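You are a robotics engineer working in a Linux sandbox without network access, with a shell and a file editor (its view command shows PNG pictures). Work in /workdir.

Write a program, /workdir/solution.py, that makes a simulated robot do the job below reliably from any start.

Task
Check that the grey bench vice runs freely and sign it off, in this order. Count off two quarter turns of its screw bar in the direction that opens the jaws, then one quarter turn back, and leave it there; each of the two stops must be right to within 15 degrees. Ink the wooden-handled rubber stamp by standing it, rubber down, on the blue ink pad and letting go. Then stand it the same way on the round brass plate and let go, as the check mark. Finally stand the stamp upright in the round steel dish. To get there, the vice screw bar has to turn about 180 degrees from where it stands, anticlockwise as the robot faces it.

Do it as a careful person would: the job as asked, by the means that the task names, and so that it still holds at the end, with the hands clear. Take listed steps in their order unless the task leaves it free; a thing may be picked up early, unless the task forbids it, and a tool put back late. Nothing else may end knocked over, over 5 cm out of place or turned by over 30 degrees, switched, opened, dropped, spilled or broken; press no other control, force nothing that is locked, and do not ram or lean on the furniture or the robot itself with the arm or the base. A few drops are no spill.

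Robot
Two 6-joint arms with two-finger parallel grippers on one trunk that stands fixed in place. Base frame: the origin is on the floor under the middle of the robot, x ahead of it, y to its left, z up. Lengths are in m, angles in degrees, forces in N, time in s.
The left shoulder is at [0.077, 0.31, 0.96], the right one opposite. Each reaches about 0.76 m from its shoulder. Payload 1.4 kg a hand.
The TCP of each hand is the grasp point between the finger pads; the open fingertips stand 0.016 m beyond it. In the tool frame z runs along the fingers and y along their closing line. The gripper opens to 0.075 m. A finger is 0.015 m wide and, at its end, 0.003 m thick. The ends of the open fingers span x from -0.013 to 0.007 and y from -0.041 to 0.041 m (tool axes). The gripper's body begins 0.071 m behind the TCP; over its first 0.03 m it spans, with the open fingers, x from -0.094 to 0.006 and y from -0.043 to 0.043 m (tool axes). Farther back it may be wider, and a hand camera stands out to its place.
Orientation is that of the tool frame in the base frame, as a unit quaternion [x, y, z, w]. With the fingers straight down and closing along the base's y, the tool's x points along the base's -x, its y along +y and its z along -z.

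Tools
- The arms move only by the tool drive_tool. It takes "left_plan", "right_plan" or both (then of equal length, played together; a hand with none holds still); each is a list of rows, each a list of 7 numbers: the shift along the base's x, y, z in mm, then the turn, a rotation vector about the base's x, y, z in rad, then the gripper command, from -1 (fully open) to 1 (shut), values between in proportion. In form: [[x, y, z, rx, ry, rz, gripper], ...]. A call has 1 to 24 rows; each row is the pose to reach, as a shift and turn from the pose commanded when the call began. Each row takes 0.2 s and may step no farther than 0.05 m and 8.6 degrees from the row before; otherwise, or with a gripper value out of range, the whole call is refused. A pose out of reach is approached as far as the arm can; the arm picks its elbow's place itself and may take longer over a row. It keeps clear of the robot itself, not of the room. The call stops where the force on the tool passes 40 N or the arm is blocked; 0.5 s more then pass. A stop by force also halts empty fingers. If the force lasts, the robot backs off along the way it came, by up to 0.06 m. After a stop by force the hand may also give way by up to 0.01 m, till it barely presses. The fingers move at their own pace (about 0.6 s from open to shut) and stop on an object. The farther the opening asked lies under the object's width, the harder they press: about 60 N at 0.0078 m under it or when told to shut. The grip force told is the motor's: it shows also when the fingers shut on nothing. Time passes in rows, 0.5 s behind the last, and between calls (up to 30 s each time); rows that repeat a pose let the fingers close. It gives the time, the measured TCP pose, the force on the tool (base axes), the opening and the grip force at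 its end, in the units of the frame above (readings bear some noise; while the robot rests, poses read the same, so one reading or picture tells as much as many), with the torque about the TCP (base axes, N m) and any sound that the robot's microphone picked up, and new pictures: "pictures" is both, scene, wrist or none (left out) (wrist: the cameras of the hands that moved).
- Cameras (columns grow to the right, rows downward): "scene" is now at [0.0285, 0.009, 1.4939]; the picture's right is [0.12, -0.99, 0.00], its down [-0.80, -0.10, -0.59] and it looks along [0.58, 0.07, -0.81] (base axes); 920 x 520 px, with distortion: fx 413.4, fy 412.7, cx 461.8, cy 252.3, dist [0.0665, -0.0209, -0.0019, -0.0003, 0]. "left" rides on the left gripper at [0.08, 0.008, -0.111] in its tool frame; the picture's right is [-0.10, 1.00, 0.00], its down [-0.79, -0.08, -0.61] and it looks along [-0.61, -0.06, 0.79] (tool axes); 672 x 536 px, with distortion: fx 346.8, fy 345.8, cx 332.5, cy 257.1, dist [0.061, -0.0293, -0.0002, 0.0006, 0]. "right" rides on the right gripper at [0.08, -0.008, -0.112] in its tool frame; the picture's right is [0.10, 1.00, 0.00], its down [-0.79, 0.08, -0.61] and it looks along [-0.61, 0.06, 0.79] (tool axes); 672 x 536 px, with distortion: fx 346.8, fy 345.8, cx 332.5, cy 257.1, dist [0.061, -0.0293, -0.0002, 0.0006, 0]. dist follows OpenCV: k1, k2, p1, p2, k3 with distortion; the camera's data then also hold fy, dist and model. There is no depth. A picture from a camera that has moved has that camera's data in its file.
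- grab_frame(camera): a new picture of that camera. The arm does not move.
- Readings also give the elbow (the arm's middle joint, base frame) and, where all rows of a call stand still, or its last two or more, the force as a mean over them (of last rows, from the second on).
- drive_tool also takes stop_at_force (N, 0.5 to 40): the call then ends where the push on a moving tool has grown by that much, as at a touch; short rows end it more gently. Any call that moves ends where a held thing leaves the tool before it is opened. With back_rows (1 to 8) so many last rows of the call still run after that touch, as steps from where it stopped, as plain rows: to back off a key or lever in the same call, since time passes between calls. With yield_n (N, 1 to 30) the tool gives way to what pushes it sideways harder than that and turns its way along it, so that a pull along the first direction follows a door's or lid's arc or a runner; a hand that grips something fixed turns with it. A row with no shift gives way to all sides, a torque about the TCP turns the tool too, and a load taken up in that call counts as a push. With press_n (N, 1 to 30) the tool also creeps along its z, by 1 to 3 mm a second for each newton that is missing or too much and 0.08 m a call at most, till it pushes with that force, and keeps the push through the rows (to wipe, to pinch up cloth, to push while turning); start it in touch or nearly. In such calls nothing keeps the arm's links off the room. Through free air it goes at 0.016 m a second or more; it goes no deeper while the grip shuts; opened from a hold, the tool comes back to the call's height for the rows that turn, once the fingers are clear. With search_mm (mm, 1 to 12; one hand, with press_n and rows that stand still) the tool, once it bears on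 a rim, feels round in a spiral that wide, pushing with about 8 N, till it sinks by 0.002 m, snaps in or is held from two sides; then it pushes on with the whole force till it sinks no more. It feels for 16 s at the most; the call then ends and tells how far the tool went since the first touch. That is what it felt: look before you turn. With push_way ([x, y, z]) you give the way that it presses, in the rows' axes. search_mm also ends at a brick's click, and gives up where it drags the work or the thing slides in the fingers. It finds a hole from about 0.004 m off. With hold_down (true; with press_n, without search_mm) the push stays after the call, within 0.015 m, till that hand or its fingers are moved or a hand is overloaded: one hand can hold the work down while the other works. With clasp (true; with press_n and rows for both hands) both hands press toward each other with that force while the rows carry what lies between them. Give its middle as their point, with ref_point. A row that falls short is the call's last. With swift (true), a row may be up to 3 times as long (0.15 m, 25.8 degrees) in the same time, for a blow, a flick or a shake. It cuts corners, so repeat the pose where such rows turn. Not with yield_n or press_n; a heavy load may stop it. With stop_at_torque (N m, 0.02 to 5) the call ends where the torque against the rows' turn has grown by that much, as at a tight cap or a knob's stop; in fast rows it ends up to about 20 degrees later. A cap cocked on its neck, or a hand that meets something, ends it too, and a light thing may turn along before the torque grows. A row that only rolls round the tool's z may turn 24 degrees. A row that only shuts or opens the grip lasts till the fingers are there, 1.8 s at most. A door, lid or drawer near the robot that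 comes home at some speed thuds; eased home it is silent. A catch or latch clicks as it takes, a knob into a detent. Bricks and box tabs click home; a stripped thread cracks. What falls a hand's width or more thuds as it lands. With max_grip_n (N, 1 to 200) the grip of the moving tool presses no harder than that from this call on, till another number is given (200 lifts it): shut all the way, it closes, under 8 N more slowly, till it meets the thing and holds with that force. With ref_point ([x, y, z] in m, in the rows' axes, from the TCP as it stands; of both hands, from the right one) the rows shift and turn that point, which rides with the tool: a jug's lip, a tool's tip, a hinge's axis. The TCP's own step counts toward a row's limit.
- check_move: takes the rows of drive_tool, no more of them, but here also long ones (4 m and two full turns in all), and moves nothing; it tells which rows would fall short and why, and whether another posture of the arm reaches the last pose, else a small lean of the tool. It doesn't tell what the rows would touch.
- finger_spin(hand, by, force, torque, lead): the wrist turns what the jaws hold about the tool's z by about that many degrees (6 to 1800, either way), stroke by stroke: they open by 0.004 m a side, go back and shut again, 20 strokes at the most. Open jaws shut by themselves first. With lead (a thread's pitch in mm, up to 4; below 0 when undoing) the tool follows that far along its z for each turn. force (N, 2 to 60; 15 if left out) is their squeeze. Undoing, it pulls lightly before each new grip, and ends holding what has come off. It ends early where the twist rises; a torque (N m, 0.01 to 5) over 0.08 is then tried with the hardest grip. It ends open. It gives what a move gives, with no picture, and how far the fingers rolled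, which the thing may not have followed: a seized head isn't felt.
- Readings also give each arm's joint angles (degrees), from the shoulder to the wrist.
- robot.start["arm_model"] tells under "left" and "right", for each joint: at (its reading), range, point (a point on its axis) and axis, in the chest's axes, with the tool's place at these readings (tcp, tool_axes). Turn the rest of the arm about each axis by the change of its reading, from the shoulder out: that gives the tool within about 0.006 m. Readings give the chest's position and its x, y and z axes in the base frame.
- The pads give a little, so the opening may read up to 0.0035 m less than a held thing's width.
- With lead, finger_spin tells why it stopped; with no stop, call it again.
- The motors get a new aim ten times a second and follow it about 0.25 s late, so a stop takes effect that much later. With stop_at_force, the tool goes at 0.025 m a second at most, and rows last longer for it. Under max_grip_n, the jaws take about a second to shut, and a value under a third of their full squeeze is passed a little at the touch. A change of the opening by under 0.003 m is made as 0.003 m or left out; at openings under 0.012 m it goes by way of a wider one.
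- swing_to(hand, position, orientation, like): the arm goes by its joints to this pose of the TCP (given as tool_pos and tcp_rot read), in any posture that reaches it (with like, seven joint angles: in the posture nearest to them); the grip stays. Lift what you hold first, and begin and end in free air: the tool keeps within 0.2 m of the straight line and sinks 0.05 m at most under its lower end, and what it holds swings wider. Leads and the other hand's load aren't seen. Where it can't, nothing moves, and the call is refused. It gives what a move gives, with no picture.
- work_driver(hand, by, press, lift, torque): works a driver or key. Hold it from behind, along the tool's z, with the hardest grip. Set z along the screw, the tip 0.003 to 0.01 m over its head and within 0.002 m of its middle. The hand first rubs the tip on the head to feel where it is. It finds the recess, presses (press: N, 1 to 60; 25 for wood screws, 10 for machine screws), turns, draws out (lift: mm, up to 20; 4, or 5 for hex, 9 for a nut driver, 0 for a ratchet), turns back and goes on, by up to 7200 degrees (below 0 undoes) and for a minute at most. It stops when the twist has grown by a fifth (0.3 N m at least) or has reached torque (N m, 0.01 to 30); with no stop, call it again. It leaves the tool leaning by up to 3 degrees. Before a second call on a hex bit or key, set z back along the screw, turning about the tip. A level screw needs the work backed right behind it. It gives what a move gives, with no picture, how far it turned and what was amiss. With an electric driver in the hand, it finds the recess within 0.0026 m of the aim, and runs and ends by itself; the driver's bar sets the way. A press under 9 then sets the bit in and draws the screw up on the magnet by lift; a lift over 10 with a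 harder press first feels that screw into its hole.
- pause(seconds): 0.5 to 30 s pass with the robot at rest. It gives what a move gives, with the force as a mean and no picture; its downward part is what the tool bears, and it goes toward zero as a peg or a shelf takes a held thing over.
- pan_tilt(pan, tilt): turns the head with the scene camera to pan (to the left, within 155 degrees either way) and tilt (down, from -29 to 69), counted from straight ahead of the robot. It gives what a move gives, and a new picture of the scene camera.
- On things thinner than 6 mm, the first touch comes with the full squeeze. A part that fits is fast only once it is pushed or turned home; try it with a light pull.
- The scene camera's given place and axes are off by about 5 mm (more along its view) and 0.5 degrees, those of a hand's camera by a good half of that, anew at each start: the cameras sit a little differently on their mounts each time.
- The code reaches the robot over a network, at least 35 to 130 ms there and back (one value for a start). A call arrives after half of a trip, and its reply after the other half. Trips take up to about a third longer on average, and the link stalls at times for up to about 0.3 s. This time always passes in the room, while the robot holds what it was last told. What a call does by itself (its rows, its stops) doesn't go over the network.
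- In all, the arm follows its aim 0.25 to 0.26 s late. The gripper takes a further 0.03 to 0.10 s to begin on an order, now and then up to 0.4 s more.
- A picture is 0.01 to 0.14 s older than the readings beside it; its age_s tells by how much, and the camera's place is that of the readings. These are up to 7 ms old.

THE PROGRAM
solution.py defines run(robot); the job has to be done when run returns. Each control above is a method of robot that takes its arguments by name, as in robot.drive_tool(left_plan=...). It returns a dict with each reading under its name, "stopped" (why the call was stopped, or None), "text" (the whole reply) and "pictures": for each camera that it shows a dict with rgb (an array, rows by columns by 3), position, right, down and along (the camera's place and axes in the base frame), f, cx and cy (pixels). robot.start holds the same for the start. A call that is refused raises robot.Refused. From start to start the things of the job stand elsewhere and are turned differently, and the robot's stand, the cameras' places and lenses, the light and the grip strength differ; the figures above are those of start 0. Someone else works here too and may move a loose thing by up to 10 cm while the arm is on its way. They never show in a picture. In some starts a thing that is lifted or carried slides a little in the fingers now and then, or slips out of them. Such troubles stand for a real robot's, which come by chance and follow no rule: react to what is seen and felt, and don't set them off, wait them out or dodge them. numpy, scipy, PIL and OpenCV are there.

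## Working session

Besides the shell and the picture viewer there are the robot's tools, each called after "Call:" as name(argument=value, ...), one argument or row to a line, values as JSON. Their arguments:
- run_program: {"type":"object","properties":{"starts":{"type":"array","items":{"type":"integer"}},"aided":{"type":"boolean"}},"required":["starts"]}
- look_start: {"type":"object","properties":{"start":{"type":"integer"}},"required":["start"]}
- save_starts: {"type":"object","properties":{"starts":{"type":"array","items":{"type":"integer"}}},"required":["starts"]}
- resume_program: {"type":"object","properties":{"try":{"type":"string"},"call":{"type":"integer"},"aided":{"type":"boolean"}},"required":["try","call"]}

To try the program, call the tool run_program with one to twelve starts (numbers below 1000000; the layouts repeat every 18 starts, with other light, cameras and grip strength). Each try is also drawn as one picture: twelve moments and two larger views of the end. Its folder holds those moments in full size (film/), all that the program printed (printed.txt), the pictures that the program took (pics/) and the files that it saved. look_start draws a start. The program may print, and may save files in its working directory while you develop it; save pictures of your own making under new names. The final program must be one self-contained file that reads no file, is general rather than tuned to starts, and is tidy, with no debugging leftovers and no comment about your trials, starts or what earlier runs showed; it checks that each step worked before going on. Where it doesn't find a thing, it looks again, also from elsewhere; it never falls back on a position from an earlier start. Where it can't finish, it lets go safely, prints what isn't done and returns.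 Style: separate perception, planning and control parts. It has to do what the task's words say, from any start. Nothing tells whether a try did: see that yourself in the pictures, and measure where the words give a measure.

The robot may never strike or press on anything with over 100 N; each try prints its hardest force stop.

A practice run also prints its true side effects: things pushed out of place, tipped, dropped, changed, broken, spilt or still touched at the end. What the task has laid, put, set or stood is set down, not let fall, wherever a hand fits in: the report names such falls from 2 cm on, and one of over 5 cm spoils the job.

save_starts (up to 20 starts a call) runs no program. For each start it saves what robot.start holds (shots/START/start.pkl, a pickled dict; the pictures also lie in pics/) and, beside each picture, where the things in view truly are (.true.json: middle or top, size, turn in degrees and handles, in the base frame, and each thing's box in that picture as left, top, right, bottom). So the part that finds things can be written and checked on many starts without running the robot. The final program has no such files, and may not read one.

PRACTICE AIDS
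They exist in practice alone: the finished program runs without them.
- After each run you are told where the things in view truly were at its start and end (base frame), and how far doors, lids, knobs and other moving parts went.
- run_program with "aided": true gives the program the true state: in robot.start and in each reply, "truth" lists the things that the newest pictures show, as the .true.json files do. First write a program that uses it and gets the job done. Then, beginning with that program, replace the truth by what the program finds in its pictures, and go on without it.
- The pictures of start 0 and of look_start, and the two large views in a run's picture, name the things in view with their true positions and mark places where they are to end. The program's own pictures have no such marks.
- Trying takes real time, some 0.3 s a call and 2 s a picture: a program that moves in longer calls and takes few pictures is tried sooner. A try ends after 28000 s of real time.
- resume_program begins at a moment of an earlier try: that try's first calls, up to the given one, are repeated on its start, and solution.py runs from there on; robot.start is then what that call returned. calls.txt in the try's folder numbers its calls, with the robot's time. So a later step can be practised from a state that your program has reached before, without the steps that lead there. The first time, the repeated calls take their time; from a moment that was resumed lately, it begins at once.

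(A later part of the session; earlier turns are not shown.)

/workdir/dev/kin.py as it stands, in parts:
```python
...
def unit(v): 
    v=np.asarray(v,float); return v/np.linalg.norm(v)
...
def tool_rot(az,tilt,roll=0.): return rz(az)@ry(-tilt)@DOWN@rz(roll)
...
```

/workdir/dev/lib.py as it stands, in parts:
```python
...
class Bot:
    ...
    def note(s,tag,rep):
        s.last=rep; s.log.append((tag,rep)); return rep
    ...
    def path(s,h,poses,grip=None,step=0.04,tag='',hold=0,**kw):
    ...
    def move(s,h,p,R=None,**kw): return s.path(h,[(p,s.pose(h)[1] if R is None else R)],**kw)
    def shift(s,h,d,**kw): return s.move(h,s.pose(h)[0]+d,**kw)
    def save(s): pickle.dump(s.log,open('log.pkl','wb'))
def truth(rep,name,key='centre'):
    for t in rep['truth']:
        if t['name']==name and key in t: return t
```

```bash
cd /workdir; ls -R runs/002_start0 | head -60; cat runs/002_start0/calls.txt | cut -c1-200; head -40 runs/002_start0/printed.txt
```

```text
runs/002_start0:
calls.txt
film
film.png
log.pkl
pics
printed.txt
solution.py

runs/002_start0/film:
00_0s.png
01_5s.png
02_5s.png
03_6s.png
04_9s.png
05_10s.png
06_10s.png
07_16s.png
08_21s.png
09_22s.png
10_22s.png
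11_22s.png

runs/002_start0/pics:
000_left.json
000_left.png
000_right.json
000_right.png
000_scene.json
000_scene.png
005_scene.json
005_scene.png
006_left.json
006_left.png
007_left.json
007_left.png
007_scene.json
007_scene.png
008_left.json
008_left.png
008_scene.json
008_scene.png
009_left.json
009_left.png
011_right.json
011_right.png
013_right.json
013_right.png
015_right.json
015_right.png
015_scene.json
015_scene.png
016_right.json
016_right.png
016_scene.json
016_scene.png
1 1.4 s drive_tool
2 2.9 s drive_tool
3 5.0 s drive_tool
4 6.2 s pan_tilt
5 7.8 s drive_tool
6 9.0 s drive_tool
7 10.0 s drive_tool
8 11.2 s drive_tool
9 13.2 s drive_tool
10 15.6 s drive_tool
11 17.6 s drive_tool
12 19.6 s drive_tool
13 21.2 s drive_tool
14 22.2 s drive_tool
<class 'list'>
up left t 1.4 pos [0.3567 0.4952 1.0067] err mm [ -0.3  -0.6 -41.9] rot err [ 0.1 -0.1  0.1] F [-7.1, -4.3, -3.8] gap 0.0749 q [-29.6, 27.8, 0.0, 63.7, 87.8, 90.5, -29.5]
up right t 2.9 pos [ 0.3949 -0.3004  1.0085] err mm [ -2.5  -0.3 -16.6] rot err [-0.1  0.2  0. ] F [0.3, -0.2, -0.7] gap 0.0749 q [-0.2, 25.2, 0.0, 67.2, 87.8, 89.6, -0.2]
park right t 5.0 pos [ 0.2518 -0.4983  1.0317] err mm [1.8 1.7 1.7] rot err [-0.7 -0.5 -0.2] F [-2.5, 3.5, -1.7] gap 0.0749 q [-45.8, 10.9, 0.0, 80.7, 87.6, 90.2, -0.5]
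time_s: 6.2
left_tool_pos: [0.357, 0.4953, 1.007]
left_tcp_rot: [-0.002, 1.0, 0.008, 0.004]
left_contact_force: [-4.0, -2.5, -2.0]
left_moment: [0.03, -0.01, -0.04]
left_finger_gap: 0.0749
left_grip_force: 0.0
left_joint angles: [-29.6, 27.7, 0.0, 63.7, 87.7, 90.5, -29.4]
left_elbow: [0.1841, 0.3712, 1.194]
right_tool_pos: [0.2517, -0.4984, 1.0318]
right_tcp_rot: [0.384, 0.923, -0.004, 0.006]
right_contact_force: [-1.8, 2.0, -1.7]
right_moment: [-0.05, 0.02, -0.1]
right_finger_gap: 0.0749
right_grip_force: 0.1
right_joint angles: [-45.8, 10.9, 0.0, 80.7, 87.6, 90.2, -0.5]
right_elbow: [0.1089, -0.3501, 1.219]
chest position: [-0.0, -0.0, 0.9598]
chest axes: [[1.0, 0.0, 0.0], [0.0, 1.0, 0.0], [0.0, 0.0, 1.0]]
head pan, tilt: [0.0, 55.0]
v0 left t 7.8 pos [0.3533 0.3205 1.0479] err mm [0.3 0.5 1.9] rot err [-0.2  0.2 -0.5] F [0.2, 1.5, -1.0] gap 0.0749 q [-4.9, -11.4, 0.0, 101.5, 60.2, 87.2, -4.6]
v1 left t 9.0 pos [0.3315 0.2622 0.9652] err mm [-1.5  2.2 -0.8] rot err [-0.1 -0.   0.2] F [2.4, 1.5, 2.6] gap 0.0749 q [11.5, -30.6, 0.0, 139.1, 27.1, 98.2, 8.5]
v2 left t 10.0 pos [0.3351 0.2619 0.8982] err mm [2.1 1.9 2.2] rot err [-0.3 -0.5  0.3] F [0.8, 0.4, 2.3] gap 0.0 q [13.1, -31.7, 0.0, 162.1, -5.3, 100.7, 7.8]
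time_s: 10.0
left_tool_pos: [0.3351, 0.2619, 0.8982]
left_tcp_rot: [-0.003, 0.885, -0.001, 0.466]
left_contact_force: [0.8, 0.4, 2.3]
left_moment: [0.02, 0.11, -0.04]
left_finger_gap: 0.0
left_grip_force: 42.1
left_joint angles: [13.1, -31.7, 0.0, 162.1, -5.3, 100.7, 7.8]
left_elbow: [-0.0561, 0.3271, 1.185]
right_tool_pos: [0.2518, -0.4984, 1.0318]
right_tcp_rot: [0.384, 0.923, -0.004, 0.006]
right_contact_force: [-2.5, 2.2, -1.1]
right_moment: [-0.03, 0.01, -0.03]
```

View /workdir/runs/002_start0/film.png

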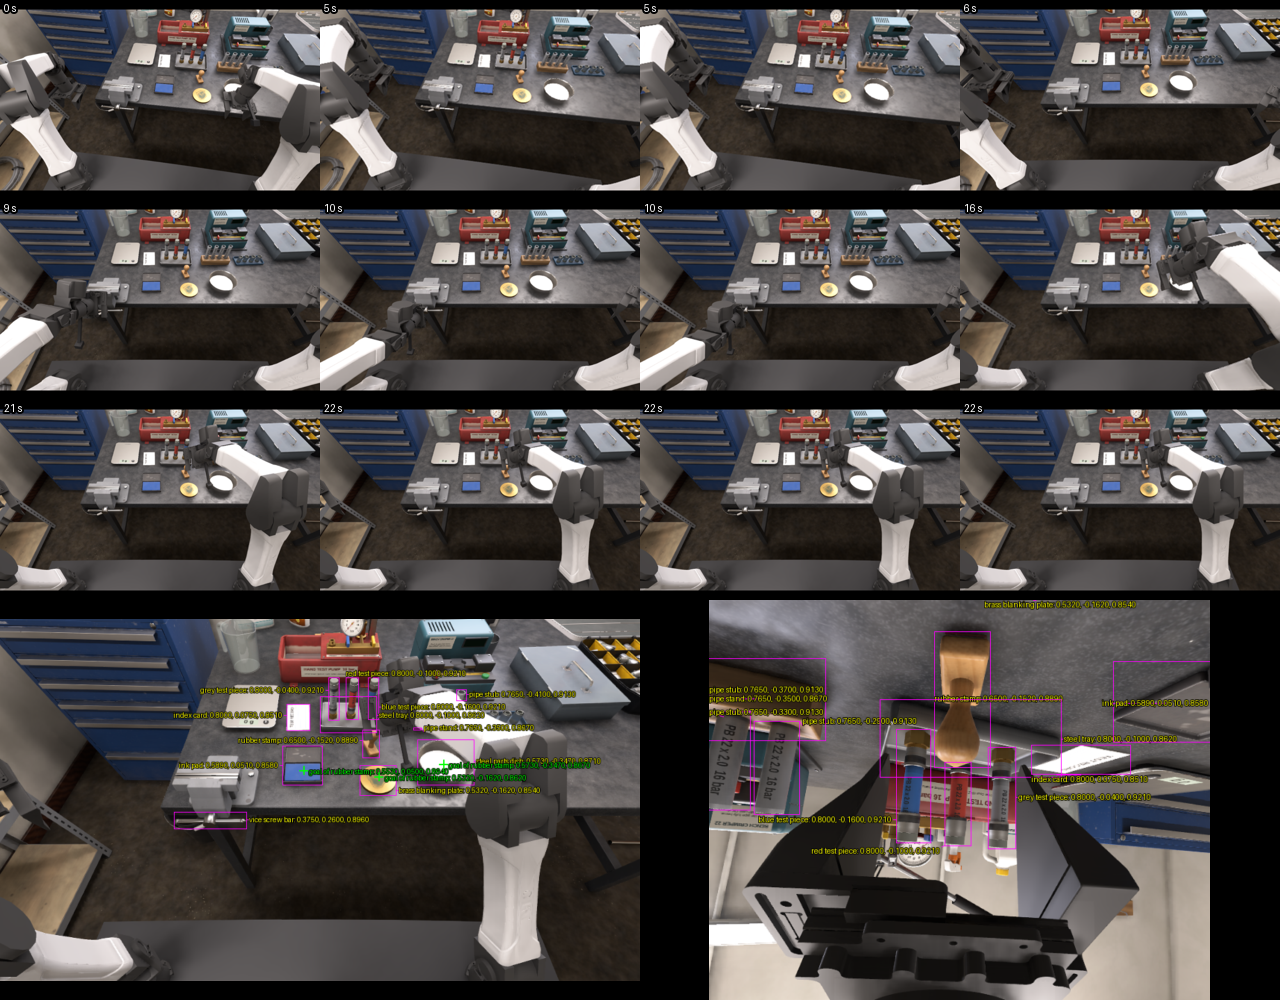

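```bash
cd /workdir; cat > dev/sheet.py <<'E'
import sys, cv2, numpy as np
# sheet.py cols scale files...   (hand pictures are turned upright)
c=int(sys.argv[1]); s=float(sys.argv[2]); ims=[]
for f in sys.argv[3:]:
    im=cv2.imread(f)
    if im.shape[1]==672: im=im[::-1,::-1].copy()
    im=cv2.resize(im,None,fx=s,fy=s,interpolation=cv2.INTER_AREA if s<1 else cv2.INTER_CUBIC)
    cv2.putText(im,'/'.join(f.split('/')[-3::2]),(4,14),0,0.45,(0,255,0),1); ims.append(im)
H=max(i.shape[0] for i in ims); W=max(i.shape[1] for i in ims)
g=np.zeros((H*((len(ims)+c-1)//c),W*c,3),np.uint8)
for k,i in enumerate(ims): g[k//c*H:k//c*H+i.shape[0],k%c*W:k%c*W+i.shape[1]]=i
cv2.imwrite('pics/sheet.png',g)
E
cd runs/002_start0/pics; cd /workdir; P=runs/002_start0/pics; python3 dev/sheet.py 3 1 $P/006_left.png $P/007_left.png $P/008_left.png $P/011_right.png $P/013_right.png $P/015_right.png
```

```text
(no output)
```

View /workdir/pics/sheet.png

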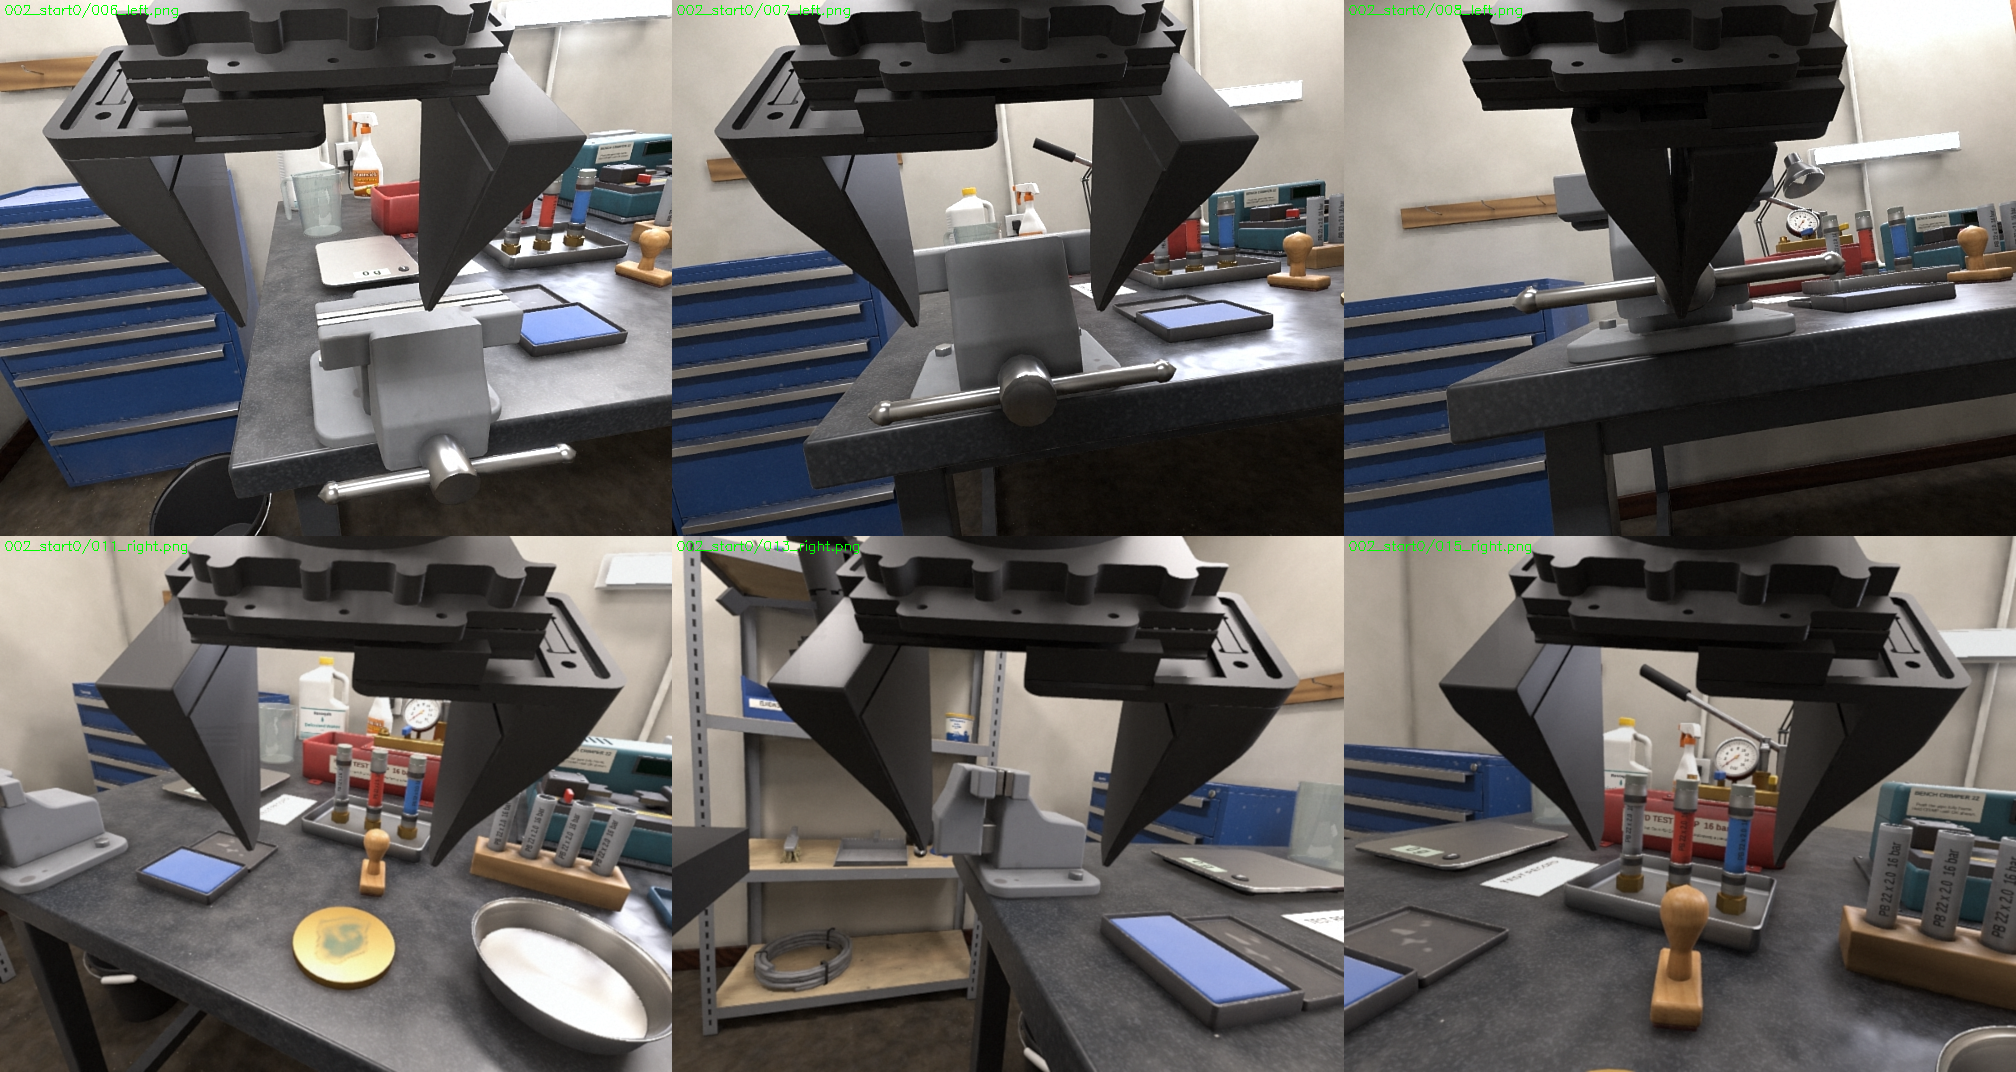

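```bash
cd /workdir; cat > dev/cam.py <<'E'
import numpy as np, cv2
class Cam:
    def __init__(s,p):
        s.rgb=p.get('rgb'); s.pos=np.array(p['position'],float)
        R=np.array([p['right'],p['down'],p['along']],float); u,_,vt=np.linalg.svd(R); s.R=u@vt
        s.K=np.array([[p['f'],0,p['cx']],[0,p['fy'],p['cy']],[0,0,1.]]); s.dist=np.array(p['dist'],float)
    def project(s,P):
        c=(np.asarray(P,float)-s.pos)@s.R.T
        x,y=c[...,0]/c[...,2],c[...,1]/c[...,2]; r=x*x+y*y; k1,k2,p1,p2,k3=s.dist
        g=1+r*(k1+r*(k2+r*k3))
        return np.stack([s.K[0,0]*(x*g+2*p1*x*y+p2*(r+2*x*x))+s.K[0,2],s.K[1,1]*(y*g+p1*(r+2*y*y)+2*p2*x*y)+s.K[1,2]],-1)
    def rays(s,uv):
        uv=np.asarray(uv,float); n=cv2.undistortPoints(uv.reshape(-1,1,2),s.K,s.dist).reshape(-1,2)
        d=np.c_[n,np.ones(len(n))]@s.R
        return (d/np.linalg.norm(d,axis=1,keepdims=True)).reshape(uv.shape[:-1]+(3,))
    def hit(s,uv,val,ax=2):
        d=s.rays(uv); return s.pos+d*((val-s.pos[ax])/d[...,ax])[...,None]
E
cat > dev/t2.py <<'E'
import pickle,sys; sys.path.insert(0,'dev')
from cam import *
np.set_printoptions(precision=4,suppress=True,linewidth=160)
d=pickle.load(open('shots/9/start.pkl','rb')); c=Cam(d['pictures']['scene'])
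def px(x,y): return [220+(x+.5)/4-.5,120+(y+.5)/4-.5]
print('tips',c.hit([px(203,708),px(663,665),px(435,683),px(222,705),px(642,666)],0.896))
print('table edge',c.hit([px(78,612),px(700,562),px(1500,492)],0.85))
print('base',c.hit([px(672,320),px(675,545),px(262,560)],0.862))
for z in(0.96,0.97,0.98,0.99): print('jaw',z,c.hit([px(178,412),px(597,385),px(175,478),px(600,445),px(275,488),px(495,470),px(350,255),px(543,245)],z)[:,:2].tolist().__repr__()[:0],c.hit([px(178,412),px(597,385),px(175,478),px(600,445),px(275,488),px(495,470)],z)[:,:2].ravel())
print('robot plate',[c.hit([[400,385],[600,372]],z) for z in (0.90,0.92)])
log=pickle.load(open('runs/002_start0/log.pkl','rb'))
for t,r in log:
    if t=='v1':
        c=Cam(r['pictures']['left']); f=lambda x,y:[671-x,535-y]
        print(c.pos, c.hit([f(196,413),f(505,371),f(354,390),f(209,412),f(492,372)],0.373,0))
    if t=='r1':
        c=Cam(r['pictures']['right']); f=lambda x,y:[671-(x-672),535-(y-536)]
        print('side',c.pos, c.hit([f(933,805),f(958,770),f(936,850),f(985,770),f(1087,815)],0.22,1))
E
python3 dev/t2.py; python3 - <<'E'
import cv2
a=cv2.imread('/workdir/runs/002_start0/pics/013_right.png')[::-1,::-1][200:400,200:450]
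b=cv2.imread('/workdir/runs/002_start0/pics/016_right.png')[::-1,::-1][300:500,220:470]
import numpy as np
cv2.imwrite('/workdir/pics/crop.png',cv2.resize(np.hstack([a,b]),None,fx=3,fy=3,interpolation=cv2.INTER_CUBIC))
E
```

```text
tips [[0.3151 0.2445 0.896 ]
 [0.3155 0.0784 0.896 ]
 [0.3167 0.162  0.896 ]
 [0.3156 0.2379 0.896 ]
 [0.3159 0.0862 0.896 ]]
table edge [[ 0.3861  0.3182  0.85  ]
 [ 0.3845  0.0692  0.85  ]
 [ 0.3846 -0.2697  0.85  ]]
base [[0.502  0.077  0.862 ]
 [0.3867 0.0778 0.862 ]
 [0.3962 0.2434 0.862 ]]
jaw 0.96  [0.402  0.2393 0.3998 0.0915 0.3738 0.237  0.3735 0.0904 0.3663 0.2025 0.3665 0.127 ]
jaw 0.97  [0.3948 0.2347 0.3926 0.0896 0.3671 0.2324 0.3668 0.0885 0.3598 0.1985 0.3599 0.1245]
jaw 0.98  [0.3876 0.23   0.3854 0.0878 0.3605 0.2278 0.3601 0.0867 0.3533 0.1946 0.3534 0.122 ]
jaw 0.99  [0.3803 0.2253 0.3782 0.0859 0.3538 0.2231 0.3535 0.0848 0.3467 0.1906 0.3469 0.1194]
robot plate [array([[ 0.1669,  0.0602,  0.9   ],
       [ 0.1579, -0.205 ,  0.9   ]]), array([[ 0.162 ,  0.0579,  0.92  ],
       [ 0.1533, -0.1982,  0.92  ]])]
[0.196  0.2698 0.9873] [[0.373  0.3383 0.8993]
 [0.373  0.1729 0.9068]
 [0.373  0.2556 0.9033]
 [0.373  0.3318 0.8991]
 [0.373  0.1801 0.9068]]
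side [ 0.3548 -0.1314  0.9843] [[0.3832 0.22   0.9433]
 [0.4059 0.22   0.9798]
 [0.3885 0.22   0.8973]
 [0.4334 0.22   0.9819]
 [0.556  0.22   0.9397]]
```

View /workdir/pics/crop.png

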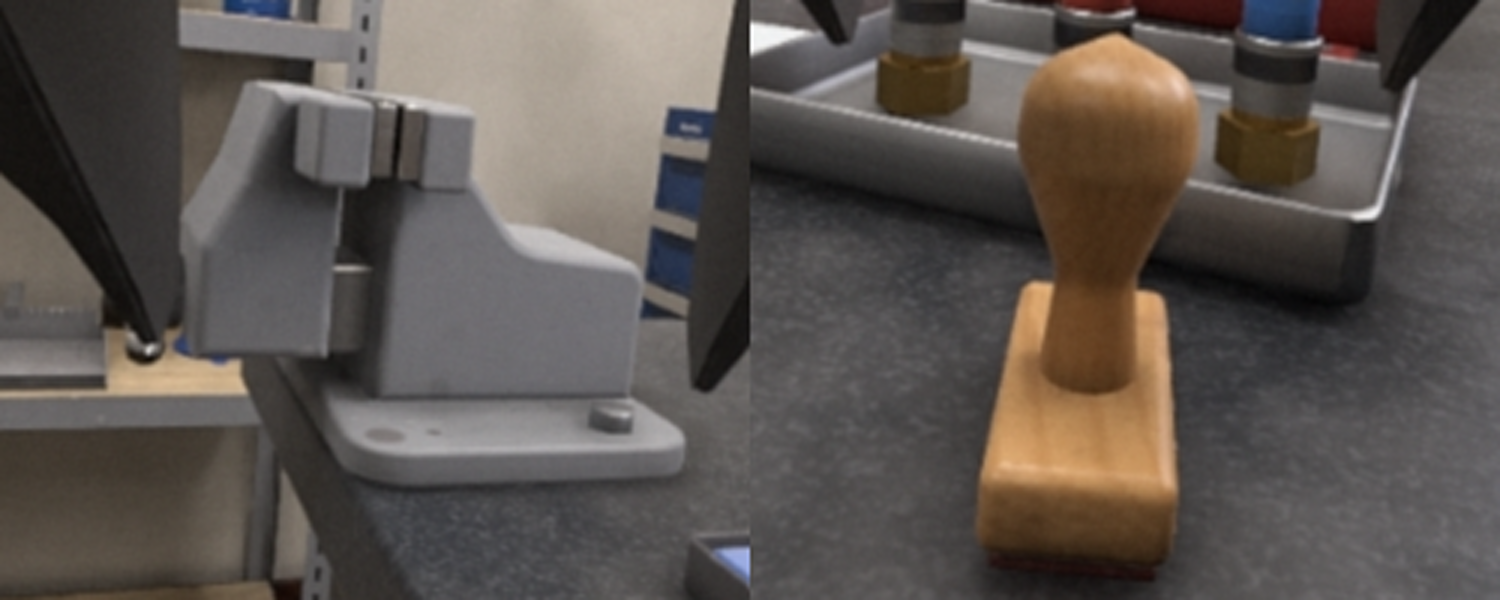

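```bash
cd /workdir; cat > dev/t3.py <<'E'
import pickle,sys; sys.path.insert(0,'dev')
from cam import *; from kin import *
np.set_printoptions(precision=4,suppress=True,linewidth=160)
log=dict(pickle.load(open('runs/002_start0/log.pkl','rb')))
def toolcam(r,h):
    c=Cam(r['pictures'][h]); p=np.array(r[h+'_tool_pos']); R=Rot.from_quat(r[h+'_tcp_rot']).as_matrix()
    c.pos=R.T@(c.pos-p); c.R=c.R@R; return c
r=log['s0']; c=toolcam(r,'right'); print(c.pos,c.R)
f=lambda x,y:[671-(x-1344),535-(y-536)]
print('finger L inner',c.hit([f(1597,851),f(1590,848),f(1532,718),f(1516,690),f(1600,648),f(1601,760),f(1570,648)],0.0375,1))
print('finger R inner',c.hit([f(1779,864),f(1786,862),f(1850,745),f(1795,705),f(1785,780)],-0.0375,1))
r=log['s1']; c=Cam(r['pictures']['right'])
g=lambda x,y:[671-(220+(x-750+.5)/3-.5),535-(300+(y+.5)/3-.5)]
# profile on the upright plane through the stamp's axis
st=np.array([0.65,-0.152,0.85]); n=unit((st-c.pos)*[1,1,0])
def on(uv):
    d=c.rays(uv); return c.pos+d*((st-c.pos)@n/(d@n))
for a,b in[((1115,35),(1115,35)),((1055,55),(1165,55)),((1030,80),(1188,80)),((1018,125),(1197,125)),((1025,175),(1187,175)),((1042,225),(1160,225)),((1054,275),(1136,280)),((1048,320),(1134,320)),((1041,365),(1135,365))]:
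    A,B=on(g(*a)),on(g(*b)); print((A+B)/2-st,np.linalg.norm(A-B)/2)
print(c.pos)
E
python3 dev/t3.py
cat > dev/e2.py <<'E'
def run(robot):
    b=Bot(robot)
    try:
        hub=np.array(truth(robot.start,'vice screw bar')['handles'][0])
        b.shift('left',[0,0,0.11],tag='up')
        b.shift('right',[0,0,0.11],tag='up')
        b.move('right',[0.25,-0.5,1.03],tool_rot(-45,0),tag='park')
        b.note('pt',robot.pan_tilt(pan=0,tilt=55))
        R=tool_rot(0,55); TIP=np.array([0.003,0,0.016])
        def at(a,dx,r=0.06):
            a=np.radians(a); return (hub+[dx,-r*np.cos(a),r*np.sin(a)]-R@TIP,R)
        def ang(rep):
            t=truth(rep,'vice screw bar'); print('   BAR',t and t['now'])
        b.move('left',hub+[-0.05,0.06,0.13],tool_rot(0,35),tag='v0',grip=1)
        ang(b.path('left',[at(155,-0.03)],tag='pre',pictures='both'))
        ang(b.path('left',[at(155,0.012)],tag='in',pictures='both',step=0.015))
        for a0,a1 in((155,180),(180,205),(205,230)):
            ang(b.path('left',[at(a,0.012) for a in np.linspace(a0,a1,6)[1:]],tag='push%d'%a1,pictures='both'))
        ang(b.path('left',[at(220,0.012),at(220,-0.04)],tag='out',pictures='both'))
        b.path('left',[at(25,-0.04)],tag='over')
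        ang(b.path('left',[at(25,0.012)],tag='in',pictures='both',step=0.015))
        for a0,a1 in((25,55),(55,85),(85,115),(115,145),(145,170)):
            ang(b.path('left',[at(a,0.012) for a in np.linspace(a0,a1,6)[1:]],tag='push%d'%a1,pictures='both'))
        ang(b.path('left',[at(160,0.012),at(160,-0.04)],tag='out',pictures='both'))
    finally: b.save()
E
cat dev/kin.py dev/lib.py dev/e2.py > solution.py
```

```text
[ 0.0801 -0.0091 -0.1114] [[ 0.0985  0.9951 -0.001 ]
 [-0.7875  0.0774 -0.6114]
 [-0.6084  0.061   0.7913]]
finger L inner [[ 0.0016  0.0375  0.023 ]
 [ 0.0059  0.0375  0.0135]
 [ 0.0083  0.0375 -0.0542]
 [ 0.0099  0.0375 -0.0633]
 [-0.0549  0.0375 -0.0407]
 [-0.0278  0.0375 -0.0053]
 [-0.0265  0.0375 -0.055 ]]
finger R inner [[ 0.0144 -0.0375 -0.0008]
 [ 0.0188 -0.0375 -0.0099]
 [ 0.0223 -0.0375 -0.0636]
 [-0.0272 -0.0375 -0.0387]
 [-0.0104 -0.0375 -0.0187]]
[ 0.0006 -0.0019  0.0791] 0.0
[ 0.0004 -0.0013  0.0756] 0.009304415055096145
[ 0.0005 -0.0015  0.0713] 0.013401923406537631
[ 0.0006 -0.0017  0.0634] 0.015260893803007105
[ 0.0007 -0.002   0.0545] 0.01388972859427236
[ 0.0006 -0.0018  0.0455] 0.010173941231432294
[ 0.0005 -0.0014  0.036 ] 0.007121495832620568
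[ 0.0004 -0.0012  0.0282] 0.007488588508264602
[ 0.0004 -0.0013  0.0199] 0.008221348840168015
[ 0.4867 -0.2054  0.9696]
```

Call:
run_program(
  starts=[0],
  aided=true,
)

```text
start 0: the program ran to its end; ended at 29 s after 19 calls; force stops 2, the hardest at 52 N; side effects: vice screw is still touched; picture: runs/003_start0/film.png
truly, at the start (base frame, m): vice screw bar middle [0.375, 0.26, 0.896], turned to 0.0 degrees (shut 0.0, open 200.0); rubber stamp middle [0.65, -0.152, 0.889], turned 17.0 degrees; ink pad top [0.553, 0.05, 0.864], turned -89.0 degrees; brass blanking plate middle [0.532, -0.162, 0.854], turned -84.0 degrees; steel parts dish middle [0.573, -0.347, 0.871], turned 150.0 degrees; vice jaw middle [0.45, 0.26, 0.92], slid to 0.0 (shut 0.0, open 0.08); pipe stub middle [0.765, -0.29, 0.913], turned -90.0 degrees; pipe stub middle [0.765, -0.33, 0.913], turned -105.0 degrees; pipe stand middle [0.765, -0.35, 0.867], turned -90.0 degrees; pipe stub middle [0.765, -0.37, 0.913], turned -120.0 degrees; pipe stub middle [0.765, -0.41, 0.913], turned -135.0 degrees; ink pad middle [0.589, 0.051, 0.858], turned -89.0 degrees; stop end middle [0.763, -0.503, 0.873], turned -90.0 degrees; blue test piece middle [0.8, -0.16, 0.921], turned -50.0 degrees; stop end middle [0.766, -0.541, 0.873], turned -50.0 degrees
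truly, at the end (base frame, m): vice screw bar middle [0.373, 0.26, 0.896], turned to 102.7 degrees (shut 0.0, open 200.0); rubber stamp middle [0.65, -0.152, 0.889], turned 17.0 degrees; ink pad top [0.553, 0.05, 0.864], turned -89.0 degrees; brass blanking plate middle [0.532, -0.162, 0.854], turned -84.0 degrees; steel parts dish middle [0.573, -0.347, 0.871], turned 150.0 degrees; vice jaw middle [0.448, 0.26, 0.92], slid to 0.0017 (shut 0.0, open 0.08); ink pad middle [0.589, 0.051, 0.858], turned -89.0 degrees; kitchen scale tare button middle [0.754, 0.175, 0.869], slid to -0.0 (shut 0.0, open 0.002)
truly, parts that move: vice screw bar turns from 0 (shut) to 200 (open) degrees: 0 at the start, 0 to 102.7 on the way, 102.7 at the end; vice jaw slides from 0 (shut) to 80 (open) mm: 0 at the start, 0 to 1.7 on the way, 1.7 at the end; kitchen scale tare button slides from 0 (shut) to 2 (open) mm: -0 at the start, -0 to -0 on the way, -0 at the end
-4.6, -21.0, 0.0, 153.8, -8.5, 86.6, -2.2]
   BAR 0.0
push205 left t 12.8 pos [0.3839 0.3173 0.8948] err mm [10.3  2.9 12.5] rot err [ 0.3 -2.7 -0.3] F [3.5, 2.5, 2.2] gap 0.0 q [-4.8, -16.7, 0.0, 157.8, -18.8, 85.9, -2.9]
   BAR 12.7
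push230 left t 14.4 pos [0.3825 0.3051 0.8702] err mm [8.9 6.5 8.5] rot err [ 1.2 -2.4  1.7] F [2.9, 3.0, 2.7] gap 0.0 q [0.3, -11.0, 0.0, 161.1, -27.5, 92.4, 0.1]
   BAR 41.3
out left t 15.6 pos [0.3287 0.3005 0.8487] err mm [  7.1  -5.5 -20.4] rot err [-0.7  3.9 -1. ] F [0.4, 0.2, -0.7] gap 0.0 q [-1.3, -21.0, 0.0, 167.9, -18.0, 87.7, -1.0]
   BAR 45.0
over left t 16.4 pos [0.3207 0.2912 0.8486] err mm [ -0.9  85.6 -84.4] rot err [-1.4  5.6 -1.9] F [0.1, 1.6, -2.5] gap 0.0 q [0.8, -23.4, 0.0, 167.7, -13.8, 88.4, 0.5]
in left t 18.8 pos [0.3552 0.2223 0.9087] err mm [-18.4  16.7 -24.3] rot err [4.2 5.8 1.7] F [-6.5, 5.7, -3.6] gap 0.0 q [24.6, -18.2, 0.0, 147.5, 5.3, 112.2, 14.8]
   BAR 45.0
push55 left t 20.4 pos [0.3557 0.221  0.9252] err mm [-17.9  -4.6 -31.6] rot err [-0.2  6.7 -1.3] F [-4.4, 0.1, -9.3] gap 0.0 q [20.8, -21.4, 0.0, 145.2, 9.5, 104.3, 13.4]
   BAR 50.7
push85 left t 22.2 pos [0.3562 0.2387 0.9393] err mm [-17.4 -16.1 -28.1] rot err [-1.8  6.9 -3. ] F [-10.0, -3.8, -8.7] gap 0.0 q [14.2, -24.4, 0.0, 143.7, 13.1, 97.0, 9.1]
   BAR 71.4
STOP stopped in row 6 (left hand): the arm was blocked (hand on something outside); the commanded pose is now the measured one
push115 left t 24.5 pos [0.3423 0.2509 0.9345] err mm [-31.3 -34.5 -27.5] rot err [-7.6 11.1 -5.9] F [-1.6, -1.0, 0.0] gap 0.0 q [5.9, -25.9, 0.0, 143.9, 17.5, 84.7, 6.1]
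   BAR 87.9
push145 left t 26.4 pos [0.3558 0.2645 0.9369] err mm [-17.8 -44.6  -5.1] rot err [-8.3  3.7 -9.1] F [-19.2, -9.4, 16.5] gap 0.0 q [-0.2, -27.5, 0.0, 148.6, 7.5, 77.4, 1.0]
   BAR 97.8
STOP stopped in row 3 (left hand): the force on the tool passed its limit at 52 N (the readings are from after the stop); the commanded pose is now the measured one
push170 left t 27.4 pos [0.3462 0.2545 0.9329] err mm [-27.4 -64.6  14.8] rot err [-11.2   5.9 -11.1] F [-2.4, -0.5, 0.5] gap 0.0 q [-0.2, -27.8, 0.0, 148.8, 9.7, 74.2, 1.9]
   BAR 99.2
STOP stopped in row 4 (left hand): the force on the tool passed its limit at 40 N (the readings are from after the stop); the commanded pose is now the measured one
out left t 28.8 pos [0.3503 0.2566 0.9295] err mm [ 28.7 -59.8   1.3] rot err [-10.7   4.7 -11.5] F [-7.0, -1.9, 4.1] gap 0.0 q [-0.8, -27.1, 0.0, 150.1, 6.7, 73.7, 1.0]
   BAR 102.7
```

```bash
cd /workdir; head -12 runs/003_start0/printed.txt; python3 - <<'E'
import pickle
for t,r in pickle.load(open('runs/003_start0/log.pkl','rb')):
    print(t,[l for l in r['text'].split('\n') if not l.startswith(('left_','right_','chest','head','time','truth'))][:3].__repr__()[:400])
E
P=runs/003_start0/pics; python3 dev/sheet.py 4 0.6 $(ls $P/*_left.png | tail -n +2)
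```

```text
up left t 1.2 pos [0.3574 0.4952 0.9954] err mm [ 0.4 -0.6 -3.2] rot err [0. 0. 0.] F [-5.1, -2.4, -3.6] gap 0.0749 q [-29.6, 27.7, 0.0, 66.5, 85.3, 90.5, -29.5]
up right t 2.4 pos [ 0.3968 -0.3     0.9893] err mm [-0.6  0.1 -5.8] rot err [-0.1  0.6  0. ] F [-6.3, -0.3, -3.6] gap 0.0749 q [-0.2, 25.3, 0.0, 71.5, 83.7, 89.6, -0.2]
park right t 4.4 pos [ 0.2498 -0.4984  1.0331] err mm [-0.2  1.6  3.1] rot err [-0.9 -0.6 -0.2] F [-0.2, 1.0, -0.5] gap 0.0749 q [-46.0, 10.4, 0.0, 81.0, 87.5, 90.2, -0.8]
v0 left t 7.1 pos [0.3239 0.3203 1.0327] err mm [0.9 0.3 6.7] rot err [-0.1  0.2 -0.3] F [2.3, 1.9, 1.5] gap 0.0 q [-5.9, -22.9, 0.0, 114.7, 53.6, 86.3, -5.0]
pre left t 8.3 pos [0.3302 0.318  0.9309] err mm [-1.4  3.6 -2.1] rot err [0.5 0.1 0.1] F [3.4, -1.1, 2.8] gap 0.0 q [-6.0, -38.6, 0.0, 156.4, 7.5, 85.4, -3.8]
   BAR 0.0
in left t 9.5 pos [0.3689 0.312  0.9283] err mm [-4.7 -2.4 -4.7] rot err [-0.2  0.2 -0.2] F [-2.6, 1.2, -1.2] gap 0.0 q [-3.6, -25.9, 0.0, 151.7, -0.5, 86.8, -2.1]
   BAR 0.0
push180 left t 11.1 pos [0.3789 0.3173 0.912 ] err mm [ 5.3 -2.7  4.4] rot err [-0.2 -0.7  0.6] F [0.1, -1.5, 2.1] gap 0.0 q [-4.6, -21.0, 0.0, 153.8, -8.5, 86.6, -2.2]
   BAR 0.0
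push205 left t 12.8 pos [0.3839 0.3173 0.8948] err mm [10.3  2.9 12.5] rot err [ 0.3 -2.7 -0.3] F [3.5, 2.5, 2.2] gap 0.0 q [-4.8, -16.7, 0.0, 157.8, -18.8, 85.9, -2.9]
   BAR 12.7
start []
up ["left joints allow a turn about the tool's z of: [90.0, -150.0]"]
up ["right joints allow a turn about the tool's z of: [120.0, -120.0]"]
park ["right joints allow a turn about the tool's z of: [0.0, 0.0]"]
pt []
v0 ["left joints allow a turn about the tool's z of: [120.0, -130.0]"]
pre ["left joints allow a turn about the tool's z of: [120.0, -130.0]"]
in ["left joints allow a turn about the tool's z of: [120.0, -120.0]"]
push180 ["left joints allow a turn about the tool's z of: [120.0, -120.0]"]
push205 ["left joints allow a turn about the tool's z of: [120.0, -120.0]"]
push230 ["left joints allow a turn about the tool's z of: [120.0, -120.0]"]
out ["left hand out of reach, approached as far as the arm can: row 3 (row 3: the arm would meet the robot's body; short by 0.022 m and 0.0 degrees)", "left joints allow a turn about the tool's z of: [80.0, -90.0]"]
over ["left hand out of reach, approached as far as the arm can: row 1 (row 1: the arm would meet the robot's body; short by 0.022 m and 1.0 degrees)", "left joints allow a turn about the tool's z of: [90.0, -90.0]"]
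in ["left joints allow a turn about the tool's z of: [140.0, -100.0]"]
push55 ["left joints allow a turn about the tool's z of: [130.0, -100.0]"]
push85 ["left joints allow a turn about the tool's z of: [130.0, -110.0]"]
push115 ["left joints allow a turn about the tool's z of: [130.0, -120.0]", 'stops so far: 1', 'stopped in row 6 (left hand): the arm was blocked (hand on something outside); the commanded pose is now the measured one']
push145 ["left joints allow a turn about the tool's z of: [120.0, -120.0]", 'stops so far: 1']
push170 ["left joints allow a turn about the tool's z of: [120.0, -120.0]", 'stops so far: 2, the hardest at 52 N', 'stopped in row 3 (left hand): the force on the tool passed its limit at 52 N (the readings are from after the stop); the commanded pose is now the measured one']
out ["left joints allow a turn about the tool's z of: [120.0, -120.0]", 'stops so far: 3, the hardest at 52 N', 'stopped in row 4 (left hand): the force on the tool passed its limit at 40 N (the readings are from after the stop); the commanded pose is now the measured one']
```

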